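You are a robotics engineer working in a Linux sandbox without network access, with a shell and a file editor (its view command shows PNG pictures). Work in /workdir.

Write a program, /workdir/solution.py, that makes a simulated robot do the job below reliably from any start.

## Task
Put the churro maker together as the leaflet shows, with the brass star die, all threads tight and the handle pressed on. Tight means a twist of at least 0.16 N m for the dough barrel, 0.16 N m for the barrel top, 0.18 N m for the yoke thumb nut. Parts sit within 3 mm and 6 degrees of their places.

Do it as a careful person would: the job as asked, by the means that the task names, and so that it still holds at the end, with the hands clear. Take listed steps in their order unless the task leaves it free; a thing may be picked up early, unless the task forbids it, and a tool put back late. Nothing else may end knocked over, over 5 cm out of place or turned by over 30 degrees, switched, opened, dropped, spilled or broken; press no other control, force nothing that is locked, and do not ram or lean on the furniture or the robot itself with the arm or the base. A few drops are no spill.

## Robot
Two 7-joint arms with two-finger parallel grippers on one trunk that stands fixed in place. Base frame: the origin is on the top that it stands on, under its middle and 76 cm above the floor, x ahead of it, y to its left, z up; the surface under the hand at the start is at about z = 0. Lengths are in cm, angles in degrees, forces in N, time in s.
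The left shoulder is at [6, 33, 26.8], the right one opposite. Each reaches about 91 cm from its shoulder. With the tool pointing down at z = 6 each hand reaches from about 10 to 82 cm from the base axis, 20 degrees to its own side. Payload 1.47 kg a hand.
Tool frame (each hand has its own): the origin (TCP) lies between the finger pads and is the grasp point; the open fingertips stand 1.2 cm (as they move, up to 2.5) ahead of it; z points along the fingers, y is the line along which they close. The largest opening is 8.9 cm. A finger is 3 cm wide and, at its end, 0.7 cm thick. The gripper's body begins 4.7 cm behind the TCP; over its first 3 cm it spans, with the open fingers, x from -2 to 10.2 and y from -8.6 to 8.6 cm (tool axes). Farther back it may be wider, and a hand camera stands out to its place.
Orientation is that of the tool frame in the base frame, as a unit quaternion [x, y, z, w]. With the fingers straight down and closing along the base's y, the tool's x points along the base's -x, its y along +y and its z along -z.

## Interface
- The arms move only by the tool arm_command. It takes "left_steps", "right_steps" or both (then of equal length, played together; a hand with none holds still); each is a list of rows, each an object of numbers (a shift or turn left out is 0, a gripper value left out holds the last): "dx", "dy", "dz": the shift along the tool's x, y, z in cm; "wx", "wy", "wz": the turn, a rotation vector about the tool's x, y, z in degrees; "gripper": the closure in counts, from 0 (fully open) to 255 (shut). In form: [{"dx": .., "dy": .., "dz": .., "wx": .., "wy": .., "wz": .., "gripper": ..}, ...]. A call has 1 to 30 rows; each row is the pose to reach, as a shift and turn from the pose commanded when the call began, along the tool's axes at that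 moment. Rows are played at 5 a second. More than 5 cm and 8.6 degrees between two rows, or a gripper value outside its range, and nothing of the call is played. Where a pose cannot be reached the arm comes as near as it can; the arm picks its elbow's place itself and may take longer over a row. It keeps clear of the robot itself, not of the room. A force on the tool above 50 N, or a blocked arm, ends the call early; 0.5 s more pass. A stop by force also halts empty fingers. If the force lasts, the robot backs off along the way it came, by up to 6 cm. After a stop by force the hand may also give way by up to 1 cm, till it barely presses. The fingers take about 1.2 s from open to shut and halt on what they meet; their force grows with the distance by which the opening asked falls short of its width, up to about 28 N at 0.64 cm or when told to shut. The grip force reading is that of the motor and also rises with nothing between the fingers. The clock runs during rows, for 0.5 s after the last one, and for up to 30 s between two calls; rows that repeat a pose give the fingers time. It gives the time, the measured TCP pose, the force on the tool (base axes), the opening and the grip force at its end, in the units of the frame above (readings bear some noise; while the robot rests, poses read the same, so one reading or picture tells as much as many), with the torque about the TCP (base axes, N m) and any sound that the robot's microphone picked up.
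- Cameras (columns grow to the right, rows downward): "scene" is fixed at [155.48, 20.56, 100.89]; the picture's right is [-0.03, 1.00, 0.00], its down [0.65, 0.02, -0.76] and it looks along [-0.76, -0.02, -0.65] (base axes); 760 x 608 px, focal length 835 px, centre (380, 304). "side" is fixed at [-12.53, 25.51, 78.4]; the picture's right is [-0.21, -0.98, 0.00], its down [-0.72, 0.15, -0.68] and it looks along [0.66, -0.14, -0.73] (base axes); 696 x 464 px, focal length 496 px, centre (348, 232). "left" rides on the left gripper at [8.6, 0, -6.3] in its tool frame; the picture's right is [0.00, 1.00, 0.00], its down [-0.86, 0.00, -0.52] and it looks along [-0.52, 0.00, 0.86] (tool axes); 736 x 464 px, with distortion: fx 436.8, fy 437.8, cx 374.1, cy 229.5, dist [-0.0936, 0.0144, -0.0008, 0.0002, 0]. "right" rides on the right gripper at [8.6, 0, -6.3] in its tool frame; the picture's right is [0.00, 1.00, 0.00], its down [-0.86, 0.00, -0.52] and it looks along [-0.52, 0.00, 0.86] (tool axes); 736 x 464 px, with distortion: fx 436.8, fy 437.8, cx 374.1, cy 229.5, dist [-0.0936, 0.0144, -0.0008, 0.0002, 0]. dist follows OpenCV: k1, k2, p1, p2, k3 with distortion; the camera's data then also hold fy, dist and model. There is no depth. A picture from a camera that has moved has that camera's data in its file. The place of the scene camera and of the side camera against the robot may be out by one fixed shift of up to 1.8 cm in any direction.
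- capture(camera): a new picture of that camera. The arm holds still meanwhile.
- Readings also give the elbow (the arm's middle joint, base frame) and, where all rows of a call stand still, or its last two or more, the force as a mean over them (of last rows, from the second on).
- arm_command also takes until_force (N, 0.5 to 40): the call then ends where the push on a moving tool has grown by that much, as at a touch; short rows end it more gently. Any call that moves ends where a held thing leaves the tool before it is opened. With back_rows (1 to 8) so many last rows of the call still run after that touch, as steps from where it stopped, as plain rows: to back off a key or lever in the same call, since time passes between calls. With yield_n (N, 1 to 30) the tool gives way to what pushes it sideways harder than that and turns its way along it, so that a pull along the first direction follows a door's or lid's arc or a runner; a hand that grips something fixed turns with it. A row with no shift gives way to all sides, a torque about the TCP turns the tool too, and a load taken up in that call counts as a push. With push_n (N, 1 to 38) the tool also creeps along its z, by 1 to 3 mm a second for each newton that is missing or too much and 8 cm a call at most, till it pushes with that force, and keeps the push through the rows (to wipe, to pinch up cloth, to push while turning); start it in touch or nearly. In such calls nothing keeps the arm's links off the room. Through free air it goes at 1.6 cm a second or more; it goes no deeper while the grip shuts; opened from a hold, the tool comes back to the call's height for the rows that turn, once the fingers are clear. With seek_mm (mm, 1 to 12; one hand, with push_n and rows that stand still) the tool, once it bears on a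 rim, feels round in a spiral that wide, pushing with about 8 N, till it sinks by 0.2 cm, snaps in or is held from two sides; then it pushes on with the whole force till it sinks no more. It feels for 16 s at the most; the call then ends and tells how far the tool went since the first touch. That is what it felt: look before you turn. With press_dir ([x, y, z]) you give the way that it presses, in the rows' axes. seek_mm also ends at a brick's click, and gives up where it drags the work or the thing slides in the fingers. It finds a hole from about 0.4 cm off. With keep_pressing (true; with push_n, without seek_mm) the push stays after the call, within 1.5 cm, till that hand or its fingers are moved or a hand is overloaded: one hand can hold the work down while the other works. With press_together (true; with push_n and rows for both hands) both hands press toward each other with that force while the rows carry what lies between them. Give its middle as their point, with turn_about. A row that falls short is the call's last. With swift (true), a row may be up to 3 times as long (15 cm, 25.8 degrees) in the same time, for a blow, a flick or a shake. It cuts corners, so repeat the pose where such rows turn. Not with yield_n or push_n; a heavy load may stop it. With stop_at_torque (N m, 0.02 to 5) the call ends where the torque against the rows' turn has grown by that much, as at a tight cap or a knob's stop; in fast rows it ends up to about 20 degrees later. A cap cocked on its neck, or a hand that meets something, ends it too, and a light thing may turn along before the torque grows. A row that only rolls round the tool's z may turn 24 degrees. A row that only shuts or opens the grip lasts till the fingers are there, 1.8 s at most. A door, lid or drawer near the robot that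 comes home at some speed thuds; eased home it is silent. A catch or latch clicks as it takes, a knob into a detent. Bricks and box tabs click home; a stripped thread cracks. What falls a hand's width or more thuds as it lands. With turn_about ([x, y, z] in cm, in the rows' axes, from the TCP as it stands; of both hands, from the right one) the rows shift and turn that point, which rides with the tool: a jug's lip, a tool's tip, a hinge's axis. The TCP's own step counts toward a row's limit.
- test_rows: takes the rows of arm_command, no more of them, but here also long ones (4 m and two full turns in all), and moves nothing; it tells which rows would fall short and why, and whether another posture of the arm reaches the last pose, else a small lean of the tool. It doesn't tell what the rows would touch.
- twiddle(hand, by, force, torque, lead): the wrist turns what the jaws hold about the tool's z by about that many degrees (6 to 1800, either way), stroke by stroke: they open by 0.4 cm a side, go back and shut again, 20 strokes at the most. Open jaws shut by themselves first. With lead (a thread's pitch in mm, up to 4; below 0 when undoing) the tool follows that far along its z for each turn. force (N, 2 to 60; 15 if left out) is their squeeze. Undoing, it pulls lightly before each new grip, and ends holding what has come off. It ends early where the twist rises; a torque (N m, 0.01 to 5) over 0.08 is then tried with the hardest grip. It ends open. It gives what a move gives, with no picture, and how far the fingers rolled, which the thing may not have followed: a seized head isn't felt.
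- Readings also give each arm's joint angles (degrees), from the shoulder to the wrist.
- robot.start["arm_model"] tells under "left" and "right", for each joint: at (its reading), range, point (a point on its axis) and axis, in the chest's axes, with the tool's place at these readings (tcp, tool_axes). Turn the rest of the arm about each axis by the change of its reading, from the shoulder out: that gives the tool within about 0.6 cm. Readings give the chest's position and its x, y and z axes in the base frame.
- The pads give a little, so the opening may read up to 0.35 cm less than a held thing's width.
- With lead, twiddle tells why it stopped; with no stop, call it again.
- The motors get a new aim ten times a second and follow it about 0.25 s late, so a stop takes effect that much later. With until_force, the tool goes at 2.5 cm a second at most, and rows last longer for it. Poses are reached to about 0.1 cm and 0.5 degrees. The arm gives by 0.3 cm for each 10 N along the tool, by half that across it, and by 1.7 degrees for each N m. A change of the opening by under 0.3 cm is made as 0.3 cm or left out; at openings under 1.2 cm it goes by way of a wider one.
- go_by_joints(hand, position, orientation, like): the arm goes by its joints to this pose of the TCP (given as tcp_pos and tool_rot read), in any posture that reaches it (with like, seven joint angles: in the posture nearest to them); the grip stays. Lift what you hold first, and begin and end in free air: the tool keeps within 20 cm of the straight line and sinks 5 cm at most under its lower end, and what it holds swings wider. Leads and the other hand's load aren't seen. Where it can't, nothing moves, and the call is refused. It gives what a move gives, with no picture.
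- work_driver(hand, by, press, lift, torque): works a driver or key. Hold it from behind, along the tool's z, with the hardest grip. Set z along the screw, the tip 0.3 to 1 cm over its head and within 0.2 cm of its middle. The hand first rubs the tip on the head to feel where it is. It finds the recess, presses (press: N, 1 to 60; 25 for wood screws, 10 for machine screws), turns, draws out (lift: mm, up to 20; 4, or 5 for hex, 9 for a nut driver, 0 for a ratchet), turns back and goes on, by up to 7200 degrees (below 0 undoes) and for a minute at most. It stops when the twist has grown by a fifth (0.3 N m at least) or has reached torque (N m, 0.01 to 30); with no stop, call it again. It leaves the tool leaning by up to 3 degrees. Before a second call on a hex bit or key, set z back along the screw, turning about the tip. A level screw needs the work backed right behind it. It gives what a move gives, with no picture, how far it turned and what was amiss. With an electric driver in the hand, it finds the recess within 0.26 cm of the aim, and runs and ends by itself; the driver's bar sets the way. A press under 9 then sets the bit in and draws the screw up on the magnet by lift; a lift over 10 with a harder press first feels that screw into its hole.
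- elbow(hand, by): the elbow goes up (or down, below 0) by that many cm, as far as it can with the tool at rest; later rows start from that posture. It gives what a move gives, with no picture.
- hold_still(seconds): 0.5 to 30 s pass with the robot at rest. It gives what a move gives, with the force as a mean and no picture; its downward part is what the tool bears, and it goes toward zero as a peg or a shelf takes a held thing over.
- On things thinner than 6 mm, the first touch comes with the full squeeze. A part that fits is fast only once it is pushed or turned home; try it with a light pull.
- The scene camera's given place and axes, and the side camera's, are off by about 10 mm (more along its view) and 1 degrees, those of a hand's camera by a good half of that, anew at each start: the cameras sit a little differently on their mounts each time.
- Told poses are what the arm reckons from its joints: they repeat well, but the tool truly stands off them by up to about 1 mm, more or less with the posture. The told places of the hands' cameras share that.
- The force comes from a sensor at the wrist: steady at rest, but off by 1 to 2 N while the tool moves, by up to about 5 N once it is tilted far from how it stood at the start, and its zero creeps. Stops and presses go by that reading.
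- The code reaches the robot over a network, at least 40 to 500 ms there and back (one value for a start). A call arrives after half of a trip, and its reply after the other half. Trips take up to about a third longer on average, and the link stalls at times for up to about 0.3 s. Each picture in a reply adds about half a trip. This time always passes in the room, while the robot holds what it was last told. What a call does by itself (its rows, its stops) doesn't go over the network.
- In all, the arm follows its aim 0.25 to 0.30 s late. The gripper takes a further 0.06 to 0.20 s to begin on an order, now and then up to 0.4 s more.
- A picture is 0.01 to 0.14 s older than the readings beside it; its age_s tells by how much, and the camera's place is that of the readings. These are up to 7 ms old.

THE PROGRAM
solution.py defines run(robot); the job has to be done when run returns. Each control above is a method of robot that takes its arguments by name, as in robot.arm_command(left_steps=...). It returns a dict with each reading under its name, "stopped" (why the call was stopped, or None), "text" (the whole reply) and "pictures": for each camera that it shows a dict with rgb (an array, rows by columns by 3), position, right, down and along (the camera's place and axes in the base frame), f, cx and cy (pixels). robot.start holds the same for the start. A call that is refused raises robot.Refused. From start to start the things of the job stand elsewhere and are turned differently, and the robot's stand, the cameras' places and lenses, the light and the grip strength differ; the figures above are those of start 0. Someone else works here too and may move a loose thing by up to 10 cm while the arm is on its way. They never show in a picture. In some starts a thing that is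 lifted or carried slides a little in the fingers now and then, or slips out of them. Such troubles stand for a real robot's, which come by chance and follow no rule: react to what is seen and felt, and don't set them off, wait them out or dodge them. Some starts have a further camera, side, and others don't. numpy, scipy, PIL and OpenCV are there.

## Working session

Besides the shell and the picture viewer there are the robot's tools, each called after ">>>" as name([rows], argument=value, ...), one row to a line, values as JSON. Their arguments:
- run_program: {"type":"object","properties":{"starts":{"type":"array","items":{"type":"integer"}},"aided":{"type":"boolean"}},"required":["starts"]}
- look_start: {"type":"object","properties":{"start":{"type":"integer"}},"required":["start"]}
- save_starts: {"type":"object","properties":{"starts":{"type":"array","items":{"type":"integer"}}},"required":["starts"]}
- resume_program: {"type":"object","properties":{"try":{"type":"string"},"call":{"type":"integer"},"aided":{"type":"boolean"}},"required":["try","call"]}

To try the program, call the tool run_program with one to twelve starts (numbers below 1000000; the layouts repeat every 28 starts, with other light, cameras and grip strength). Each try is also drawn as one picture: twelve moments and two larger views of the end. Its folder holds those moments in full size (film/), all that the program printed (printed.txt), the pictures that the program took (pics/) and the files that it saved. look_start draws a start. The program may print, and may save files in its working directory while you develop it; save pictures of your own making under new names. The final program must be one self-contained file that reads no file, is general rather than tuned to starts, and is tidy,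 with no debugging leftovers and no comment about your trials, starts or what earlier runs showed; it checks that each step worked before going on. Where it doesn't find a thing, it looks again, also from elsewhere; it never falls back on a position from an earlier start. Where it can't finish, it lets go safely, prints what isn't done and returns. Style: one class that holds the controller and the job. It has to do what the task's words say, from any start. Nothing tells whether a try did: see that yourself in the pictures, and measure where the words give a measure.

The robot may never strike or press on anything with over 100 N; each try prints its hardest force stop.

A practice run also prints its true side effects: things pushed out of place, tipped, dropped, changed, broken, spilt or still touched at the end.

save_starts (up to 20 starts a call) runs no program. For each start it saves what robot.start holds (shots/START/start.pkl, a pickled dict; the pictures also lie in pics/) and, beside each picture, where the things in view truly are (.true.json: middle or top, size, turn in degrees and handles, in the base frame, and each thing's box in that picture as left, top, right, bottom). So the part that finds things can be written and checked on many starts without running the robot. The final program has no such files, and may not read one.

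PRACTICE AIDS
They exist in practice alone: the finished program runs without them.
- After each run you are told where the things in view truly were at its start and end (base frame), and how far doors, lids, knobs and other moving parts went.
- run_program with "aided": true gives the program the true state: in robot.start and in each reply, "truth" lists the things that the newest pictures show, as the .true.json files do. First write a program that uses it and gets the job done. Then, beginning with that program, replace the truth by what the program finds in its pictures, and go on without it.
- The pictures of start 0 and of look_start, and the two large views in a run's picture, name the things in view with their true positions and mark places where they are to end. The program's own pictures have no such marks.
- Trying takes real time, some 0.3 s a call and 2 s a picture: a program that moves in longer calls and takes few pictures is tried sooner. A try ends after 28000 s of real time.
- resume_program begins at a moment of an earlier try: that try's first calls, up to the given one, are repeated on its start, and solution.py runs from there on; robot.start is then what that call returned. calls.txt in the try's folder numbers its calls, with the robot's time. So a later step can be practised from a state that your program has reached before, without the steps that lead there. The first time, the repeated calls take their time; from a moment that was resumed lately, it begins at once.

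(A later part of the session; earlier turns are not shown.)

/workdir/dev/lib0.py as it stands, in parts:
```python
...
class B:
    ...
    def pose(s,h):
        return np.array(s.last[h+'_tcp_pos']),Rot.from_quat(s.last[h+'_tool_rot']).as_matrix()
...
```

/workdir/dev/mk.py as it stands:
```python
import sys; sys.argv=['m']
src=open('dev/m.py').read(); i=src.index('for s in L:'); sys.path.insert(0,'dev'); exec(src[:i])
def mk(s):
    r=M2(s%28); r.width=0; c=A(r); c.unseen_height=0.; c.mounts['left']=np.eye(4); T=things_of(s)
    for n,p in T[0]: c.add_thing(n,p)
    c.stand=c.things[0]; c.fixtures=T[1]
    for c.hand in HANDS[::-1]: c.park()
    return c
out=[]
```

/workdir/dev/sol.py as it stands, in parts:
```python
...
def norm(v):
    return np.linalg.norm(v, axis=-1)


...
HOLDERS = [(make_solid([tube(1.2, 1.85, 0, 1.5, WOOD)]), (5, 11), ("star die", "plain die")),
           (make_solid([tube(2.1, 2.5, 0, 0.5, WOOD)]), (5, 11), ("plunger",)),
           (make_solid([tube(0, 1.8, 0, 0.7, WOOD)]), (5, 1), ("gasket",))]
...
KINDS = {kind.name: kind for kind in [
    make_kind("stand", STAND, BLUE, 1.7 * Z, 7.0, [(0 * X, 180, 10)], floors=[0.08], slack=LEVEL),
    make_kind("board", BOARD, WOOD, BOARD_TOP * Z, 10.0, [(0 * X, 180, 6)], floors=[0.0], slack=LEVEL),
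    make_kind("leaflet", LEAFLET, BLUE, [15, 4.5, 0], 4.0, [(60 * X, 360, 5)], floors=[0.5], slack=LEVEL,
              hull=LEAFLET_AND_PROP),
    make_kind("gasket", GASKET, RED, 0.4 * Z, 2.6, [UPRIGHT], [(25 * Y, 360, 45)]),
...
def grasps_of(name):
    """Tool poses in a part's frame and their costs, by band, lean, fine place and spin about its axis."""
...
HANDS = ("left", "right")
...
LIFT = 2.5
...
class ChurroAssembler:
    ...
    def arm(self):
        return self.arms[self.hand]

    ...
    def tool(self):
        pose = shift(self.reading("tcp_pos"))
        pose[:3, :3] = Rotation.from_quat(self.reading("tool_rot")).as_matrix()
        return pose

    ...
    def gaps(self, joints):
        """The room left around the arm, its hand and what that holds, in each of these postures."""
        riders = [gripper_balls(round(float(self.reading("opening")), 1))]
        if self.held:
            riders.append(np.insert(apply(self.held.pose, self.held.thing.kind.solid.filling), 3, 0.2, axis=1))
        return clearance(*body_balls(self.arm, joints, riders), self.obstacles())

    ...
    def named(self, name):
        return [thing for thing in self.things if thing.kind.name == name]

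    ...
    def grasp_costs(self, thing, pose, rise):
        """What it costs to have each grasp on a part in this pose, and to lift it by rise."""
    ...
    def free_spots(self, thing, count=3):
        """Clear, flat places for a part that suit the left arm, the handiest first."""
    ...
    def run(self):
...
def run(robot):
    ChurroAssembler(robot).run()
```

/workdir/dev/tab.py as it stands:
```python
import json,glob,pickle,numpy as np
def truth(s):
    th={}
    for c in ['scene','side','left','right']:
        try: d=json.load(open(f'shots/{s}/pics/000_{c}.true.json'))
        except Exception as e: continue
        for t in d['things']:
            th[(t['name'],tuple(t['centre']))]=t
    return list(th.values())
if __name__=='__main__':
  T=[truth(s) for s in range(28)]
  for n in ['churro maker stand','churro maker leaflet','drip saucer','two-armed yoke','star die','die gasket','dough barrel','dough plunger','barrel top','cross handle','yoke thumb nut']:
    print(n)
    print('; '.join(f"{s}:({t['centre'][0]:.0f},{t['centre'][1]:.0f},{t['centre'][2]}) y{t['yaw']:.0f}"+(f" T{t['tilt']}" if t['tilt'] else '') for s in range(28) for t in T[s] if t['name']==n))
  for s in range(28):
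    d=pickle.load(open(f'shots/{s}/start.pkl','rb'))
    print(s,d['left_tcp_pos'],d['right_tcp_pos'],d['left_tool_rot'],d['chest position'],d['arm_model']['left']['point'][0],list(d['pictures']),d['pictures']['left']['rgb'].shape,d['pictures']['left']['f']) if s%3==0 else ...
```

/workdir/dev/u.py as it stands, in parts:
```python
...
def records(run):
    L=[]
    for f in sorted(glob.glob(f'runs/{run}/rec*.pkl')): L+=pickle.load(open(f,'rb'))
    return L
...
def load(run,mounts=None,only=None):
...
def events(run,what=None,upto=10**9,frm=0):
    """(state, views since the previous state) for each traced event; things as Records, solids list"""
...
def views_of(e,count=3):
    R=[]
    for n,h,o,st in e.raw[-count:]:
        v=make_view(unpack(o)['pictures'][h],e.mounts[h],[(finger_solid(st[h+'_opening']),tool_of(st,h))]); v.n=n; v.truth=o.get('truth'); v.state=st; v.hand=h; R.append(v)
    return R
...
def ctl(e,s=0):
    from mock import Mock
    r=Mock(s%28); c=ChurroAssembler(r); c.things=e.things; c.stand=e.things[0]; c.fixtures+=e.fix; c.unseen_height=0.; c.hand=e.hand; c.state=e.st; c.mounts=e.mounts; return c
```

View /workdir/v/a.png

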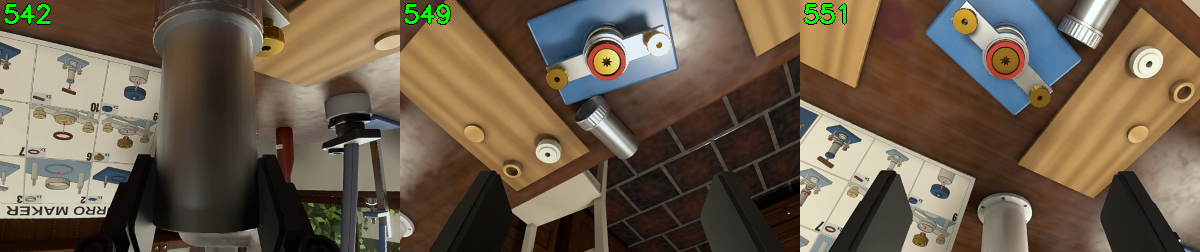

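```bash
cd /workdir && cat > dev/t.py <<'EOF'
from u import *
E={e.n:e for e in events('016_start60',['inspect','insert'],553,514)}
for v in views_of(E[553],4): print(v.n,[(t['centre'],t['tilt']) for t in v.truth if t['name']=='dough barrel'])
e=E[544]; c=ctl(e,60); b=c.named('barrel')[0]; b.pose=c.tool@e.held[1]; c.state=dict(c.state,left_opening=8.9)
print(c.gaps(np.linspace([4,32,0,76,0,117,1],[2,-20,1,124,1,76,114],12)))
for s in (56,57,59,60,63,65,68,72,73,80):
    last={}; n=0; out=[]; hold=0
    for f in sorted(glob.glob(f'runs/016_start{s}/rec*.pkl')):
        for name,k,o in pickle.load(open(f,'rb')):
            if name=='state': continue
            n+=name!='start'
            if isinstance(o,str): continue
            if 'left_finger_force' in o and max(o['left_finger_force'],o['right_finger_force'])>10: hold=n
            for t in (o.get('truth') or [])*(name=='capture'):
                N=t['name']
                if 'nut' in N: continue
                if N in last and norm(np.array(t['centre'])-last[N][0])>.9 and (hold<last[N][1] or 'board' in N or 'leaf' in N): out.append(f"{N.split()[-1]} {last[N][1]}-{n} {(np.array(t['centre'])-last[N][0]).round(1)}")
                last[N]=(t['centre'],n)
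    print(s,*out)
EOF
python3 dev/t.py
```

```text
542 [([43.7, 30.7, 15.7], 0)]
549 [([49.4, 18.2, 2.7], 94)]
551 [([49.4, 18.2, 2.7], 94)]
553 [([49.4, 18.2, 2.7], 94)]
[4.45 5.   5.   5.   5.   5.   5.   5.   5.   5.   5.   5.  ]
56
57
59
60 barrel 252-260 [1.8 1.7 0. ]
63
65
68
72 top 125-127 [0.1 6.9 0. ] board 510-518 [1.2 1.2 0. ] plunger 527-532 [-22.3  -1.7 -18.7]
73
80
```

```bash
cd /workdir && cat >> dev/u.py <<'EOF'
def last_state(run,upto=10**9):
    S=None
    for f in sorted(glob.glob(f'runs/{run}/rec*.pkl')):
        for name,k,o in pickle.load(open(f,'rb')):
            if name=='state':
                if k['n']<=upto: S=dict(k,st=st)
            elif not isinstance(o,str) and 'left_tcp_pos' in o: st={a:b for a,b in o.items() if a!='pictures'}
    return S
def cached(run,upto=10**9):
    f=f'/tmp/s_{run}_{upto}.pkl'
    if not os.path.exists(f): pickle.dump(last_state(run,upto),open(f,'wb'))
    d=pickle.load(open(f,'rb')); e=Record(**d); e.things=[Record(**dict(t,kind=KINDS[t['kind']])) for t in d['things']]; e.fix=[(HOLDERS[i][0],p) for i,p in d['fixtures']]
    return ctl(e,int(run.split('start')[1]))
def why(c,t):
    name=t.kind.name; G,C=grasps_of(name); print(name,t.pose[:3,[0,2,3]].T.ravel()); f=lambda:(C+c.grasp_costs(t,t.pose,LIFT)).min()
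    for c.hand in HANDS:
        s=f'  {c.hand} {f():.1f}'; al=c.things
        if np.isinf(f()):
            c.things=[t]; s+=f' alone {f():.1f}'
            for o in al*bool(np.isfinite(f())):
                c.things=[x for x in al if x is not o]; v=f(); s+=f' -{o.kind.name} {v:.1f}'*bool(np.isfinite(v))
        c.things=al; print(s)
    c.hand='left'; print('  spots',np.array(c.free_spots(t)).round().tolist())
EOF
cat > dev/t.py <<'EOF'
exec(open('dev/mk.py').read())
for s,name in((56,'thumb nut'),(59,'handle'),(72,'plunger')):
    c=cached(f'016_start{s}'); why(c,[t for t in c.named(name) if not t.fitted][0])
c=mk(50); why(c,c.named('handle')[0]); print(c.arm.limits)
n=0;last=None
for name,k,o in records('016_start72'):
    if name=='state': continue
    n+=name!='start'
    for t in ([] if isinstance(o,str) else o.get('truth') or []):
        if 'leaflet' in t['name']:
            if t['centre']!=last: print((m if last else 0),n,t['centre'],end='; ')
            last=t['centre']; m=n
EOF
python3 dev/t.py
```

```text
thumb nut [ 1.   -0.03 -0.    0.    0.    1.   81.68 28.92  0.99]
  left inf alone 0.3 -leaflet 0.3
  right inf alone inf
  spots [[57.0, 32.0, 1.0], [50.0, 26.0, 0.0], [32.0, 2.0, 1.0]]
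handle [ 0.84  0.54 -0.    0.   -0.    1.   86.4  22.87  0.95]
  left inf alone 1.2 -barrel top 1.7 -plunger 2.2
  right inf alone inf
  spots [[71.0, 27.0, 1.0], [45.0, 30.0, 0.0], [15.0, -11.0, 0.0]]
plunger [-0.11 -0.18 -0.98  0.51  0.84 -0.2  52.56 -7.16 10.28]
  left inf alone 0.1 -barrel 1.4
  right inf alone 0.1 -barrel 1.4
  spots [[37.0, -12.0, 1.0], [29.0, -6.0, 1.0], [59.0, 23.0, 1.0]]
handle [ 0.03  1.    0.04  0.26 -0.04  0.96 69.62 13.63  0.68]
  left inf alone 2.3 -leaflet 2.3
  right inf alone inf
  spots [[34.0, -14.0, 0.0], [34.0, -5.0, 0.0], [16.0, -23.0, 0.0]]
[[-175. -116. -175.   -3. -175.  -95. -175.]
 [ 175.  118.  175.  181.  175.  178.  175.]]
0 0 [31.5, 33.4, 13.3]; 3 4 [32.0, 32.9, 13.3]; 119 158 [32.8, 32.7, 13.3]; 481 495 [32.8, 32.6, 13.3]; 
```

```bash
cd /workdir && wc -l src/* && cat dev/build.sh && cat dev/ed.py && cat dev/u.py
```

```text
  212 src/a_geometry.py
  112 src/b_things.py
  155 src/c_robot.py
  243 src/d_vision.py
  109 src/e_find.py
  219 src/f_motion.py
  218 src/g_survey.py
  413 src/h_carry.py
 1681 total
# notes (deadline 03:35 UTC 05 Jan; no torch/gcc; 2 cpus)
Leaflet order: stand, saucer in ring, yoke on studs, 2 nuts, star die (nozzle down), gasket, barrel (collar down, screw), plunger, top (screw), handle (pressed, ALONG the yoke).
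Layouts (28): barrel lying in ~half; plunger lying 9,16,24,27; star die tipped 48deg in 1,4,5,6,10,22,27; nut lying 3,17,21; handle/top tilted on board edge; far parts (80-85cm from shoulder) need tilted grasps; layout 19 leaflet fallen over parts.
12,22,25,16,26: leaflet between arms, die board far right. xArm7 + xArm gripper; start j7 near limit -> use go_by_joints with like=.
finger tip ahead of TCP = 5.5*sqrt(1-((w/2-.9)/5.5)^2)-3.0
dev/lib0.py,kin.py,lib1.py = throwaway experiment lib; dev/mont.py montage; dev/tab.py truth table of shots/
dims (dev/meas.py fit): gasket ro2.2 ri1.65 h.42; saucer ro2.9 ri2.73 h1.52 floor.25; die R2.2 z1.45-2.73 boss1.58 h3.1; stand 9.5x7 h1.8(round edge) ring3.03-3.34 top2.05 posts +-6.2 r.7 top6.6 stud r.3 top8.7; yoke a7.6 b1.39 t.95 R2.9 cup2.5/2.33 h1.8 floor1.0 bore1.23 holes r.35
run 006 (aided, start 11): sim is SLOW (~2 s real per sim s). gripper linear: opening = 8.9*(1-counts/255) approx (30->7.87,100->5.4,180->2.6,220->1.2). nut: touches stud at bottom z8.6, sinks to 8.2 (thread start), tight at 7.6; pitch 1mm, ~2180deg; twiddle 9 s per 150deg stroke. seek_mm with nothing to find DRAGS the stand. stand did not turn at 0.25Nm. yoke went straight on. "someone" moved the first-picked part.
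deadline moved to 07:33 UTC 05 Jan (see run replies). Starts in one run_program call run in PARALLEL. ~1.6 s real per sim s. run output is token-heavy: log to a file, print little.
run 007: slips-out are FREQUENT (3 of 7 picks): call stops with 'the held thing left the tool'; things mostly land upright. Must react only (no dodging/triggering). weights: yoke1.4N die1.9 plunger1.2 top.55 nut.5. barrel body dia 4.7, rod dia 1.2, handle 2.2. gasket is soft: opening 4.15 holds it (finger force ~0.6). left: +wz lowers j7. Hitting j7 limit swings the elbow wildly. swift gives no faster roll.
#!/bin/bash
# build.sh [extra dev files...] -> solution.py ; always also writes dev/sol.py (pure program, importable)
cd /workdir; cat src/[a-z]_*.py > dev/sol.py; cat dev/sol.py "$@" > solution.py; python3 -c "import ast;ast.parse(open('solution.py').read())"; wc -l solution.py
import glob
def rep(old,new,count=1):
    hits=[f for f in sorted(glob.glob('/workdir/src/*.py')) if old in open(f).read()]
    n=sum(open(f).read().count(old) for f in hits)
    if n!=count: print('!! MATCHES',n,'for',old[:70].strip()); return
    for f in hits: s=open(f).read(); open(f,'w').write(s.replace(old,new))
def redef(text):
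    """replace the function/method of the same name"""
    import re
    text=text.strip('\n')+'\n'; ind,name=re.match(r'( *)def (\w+)',text).groups()
    for f in sorted(glob.glob('/workdir/src/*.py')):
        s=open(f).read(); m=re.search(rf'^{ind}def {name}\(.*\n(?:\n*{ind} .*\n)*',s,re.M)
        if m: open(f,'w').write(s[:m.start()]+text+s[m.end():]); return
    print('!! NO DEF',name)
import os,sys; os.chdir('/workdir'); sys.path.insert(0,'/workdir/dev')
os.environ.setdefault('OMP_NUM_THREADS','1'); os.environ.setdefault('OPENBLAS_NUM_THREADS','1')
import glob
_src=''.join(open(f).read() for f in sorted(glob.glob('src/[a-z]_*.py')))
if not os.path.exists('dev/sol.py') or open('dev/sol.py').read()!=_src: open('dev/sol.py','w').write(_src)
import sol; from sol import *
import pickle,json,time
from tab import truth; from mont import mont
cv2.setNumThreads(1)
np.set_printoptions(precision=2,suppress=True,linewidth=190)
def start(s): return pickle.load(open(f'shots/{s}/start.pkl','rb'))
def bgr(v): return np.ascontiguousarray(v.image[...,::-1].astype(np.uint8))
def dots(im,uv,c=(0,255,0),r=14):
    for a in uv: cv2.circle(im,(int(a[0]*16),int(a[1]*16)),r,c,-1,cv2.LINE_AA,4)
    return im
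def zoom(v,solid,pose,text='',screens=(),W=400,pad=12):
    uv=trace(solid,pose,v,screens).pixels; al=project(v,apply(pose,solid.cloud)).clip(0,v.size)
    c=(al.min(0)+al.max(0))/2; S=W/2/((al.max(0)-al.min(0)).max()/2+pad)
    im=cv2.warpAffine(bgr(v),np.array([[S,0,W/2-S*c[0]],[0,S,W/2-S*c[1]]]),(W,W),flags=cv2.INTER_CUBIC)
    dots(im,(uv-c)*S+W/2); cv2.putText(im,text,(3,16),0,.55,(0,0,0),3); cv2.putText(im,text,(3,16),0,.55,(0,255,255)); return im
TN={'stand':'churro maker stand','leaflet':'churro maker leaflet','plain die':'plain die','drip saucer':'drip saucer','yoke':'two-armed yoke','thumb nut':'yoke thumb nut','star die':'star die','gasket':'die gasket','barrel':'dough barrel','plunger':'dough plunger','barrel top':'barrel top','handle':'cross handle','board':' board'}
def near_truth(T,name,pose):
    c=apply(pose,KINDS[name].solid.centre); L=[t for t in T if t['name'].endswith(TN[name])]
    if not L: return None,np.full(3,np.nan)
    t=min(L,key=lambda t:norm(c-t['centre'])); return t,c-t['centre']
def records(run):
    L=[]
    for f in sorted(glob.glob(f'runs/{run}/rec*.pkl')): L+=pickle.load(open(f,'rb'))
    return L
def unpack(o): return dict(o,pictures={k:dict(p,rgb=cv2.imdecode(p['rgb'],1)) for k,p in o['pictures'].items()})
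def tool_of(o,h):
    T=shift(o[h+'_tcp_pos']); T[:3,:3]=Rotation.from_quat(o[h+'_tool_rot']).as_matrix(); return T
def load(run,mounts=None,only=None):
    mounts={h:np.eye(4) for h in HANDS} if mounts is None else mounts; V=[]; T={}
    for n,(name,k,o) in enumerate(records(run)):
        if isinstance(o,str): continue
        if 'left_tcp_pos' in o: st=o
        for t in o.get('truth') or []: T[(t['name'],tuple(t['centre']))]=t
        if name=='capture' and (only is None or n in only):
            h=k['camera']; p=unpack(o)['pictures'][h]
            v=make_view(p,mounts[h],[(finger_solid(st[h+'_opening']),tool_of(st,h))]) if h in HANDS else make_view(p)
            v.hand=h; v.n=n; v.truth=o.get('truth'); v.state=st; V.append(v)
    return V,list(T.values()),mounts
def label(im,t): cv2.putText(im,t,(3,22),0,.8,(0,0,0),4); cv2.putText(im,t,(3,22),0,.8,(0,255,0),2); return im
def true_pose(t,name):
    s=KINDS[name].solid
    return shift(np.array(t['centre'])-t['size'][2]/2*Z)@turn(t['yaw']*Z)
def tiles(ims,cols,out='v/a.png'):
    while len(ims)%cols: ims.append(np.zeros_like(ims[0]))
    cv2.imwrite(out,np.vstack([np.hstack(ims[i:i+cols]) for i in range(0,len(ims),cols)]))
def events(run,what=None,upto=10**9,frm=0):
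    """(state, views since the previous state) for each traced event; things as Records, solids list"""
    V=[];n=0;E=[]
    for f in sorted(glob.glob(f'runs/{run}/rec*.pkl')):
      for name,k,o in pickle.load(open(f,'rb')):
        if name=='state':
            if (what is None or k['what'] in what) and k['n']>=frm:
                e=Record(**k); e.things=[Record(**dict(t,kind=KINDS[t['kind']])) for t in k['things']]; e.raw=[x for x in V[-8:]]; e.fix=[(HOLDERS[i][0],p) for i,p in k['fixtures']]; e.st=st; E.append(e)
            continue
        n+=k.get('n0',0) if name=='start' else 1
        if n>upto: return E
        if isinstance(o,str): continue
        if 'left_tcp_pos' in o: st={a:b for a,b in o.items() if a!='pictures'}
        if name=='capture' and k['camera'] in HANDS: V.append((n,k['camera'],o,st))
    return E
def views_of(e,count=3):
    R=[]
    for n,h,o,st in e.raw[-count:]:
        v=make_view(unpack(o)['pictures'][h],e.mounts[h],[(finger_solid(st[h+'_opening']),tool_of(st,h))]); v.n=n; v.truth=o.get('truth'); v.state=st; v.hand=h; R.append(v)
    return R
def screens_of(e,t): return e.fix+[(o.kind.hull,o.pose) for o in e.things if o is not t and not o.lost]
def subject(e):
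    V=views_of(e); p=np.mean([(v.fingers[0][1]@shift(11*Z))[:3,3] for v in V],0)
    return min([t for t in e.things if not t.fitted and t.kind.slack is LOOSE],key=lambda t:norm((apply(t.pose,t.kind.solid.centre)-p)[:2])),V
def ev(s,n):
    d=pickle.load(open(f'/tmp/i_{s}_{n}.pkl','rb')); e=Record(**d); e.things=[Record(**dict(t,kind=KINDS[t['kind']])) for t in d['things']]; e.fix=[(HOLDERS[i][0],p) for i,p in d['fixtures']]; return e
def ctl(e,s=0):
    from mock import Mock
    r=Mock(s%28); c=ChurroAssembler(r); c.things=e.things; c.stand=e.things[0]; c.fixtures+=e.fix; c.unseen_height=0.; c.hand=e.hand; c.state=e.st; c.mounts=e.mounts; return c
def last_state(run,upto=10**9):
    S=None
    for f in sorted(glob.glob(f'runs/{run}/rec*.pkl')):
        for name,k,o in pickle.load(open(f,'rb')):
            if name=='state':
                if k['n']<=upto: S=dict(k,st=st)
            elif not isinstance(o,str) and 'left_tcp_pos' in o: st={a:b for a,b in o.items() if a!='pictures'}
    return S
def cached(run,upto=10**9):
    f=f'/tmp/s_{run}_{upto}.pkl'
    if not os.path.exists(f): pickle.dump(last_state(run,upto),open(f,'wb'))
    d=pickle.load(open(f,'rb')); e=Record(**d); e.things=[Record(**dict(t,kind=KINDS[t['kind']])) for t in d['things']]; e.fix=[(HOLDERS[i][0],p) for i,p in d['fixtures']]
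    return ctl(e,int(run.split('start')[1]))
def why(c,t):
    name=t.kind.name; G,C=grasps_of(name); print(name,t.pose[:3,[0,2,3]].T.ravel()); f=lambda:(C+c.grasp_costs(t,t.pose,LIFT)).min()
    for c.hand in HANDS:
        s=f'  {c.hand} {f():.1f}'; al=c.things
        if np.isinf(f()):
            c.things=[t]; s+=f' alone {f():.1f}'
            for o in al*bool(np.isfinite(f())):
                c.things=[x for x in al if x is not o]; v=f(); s+=f' -{o.kind.name} {v:.1f}'*bool(np.isfinite(v))
        c.things=al; print(s)
    c.hand='left'; print('  spots',np.array(c.free_spots(t)).round().tolist())
```

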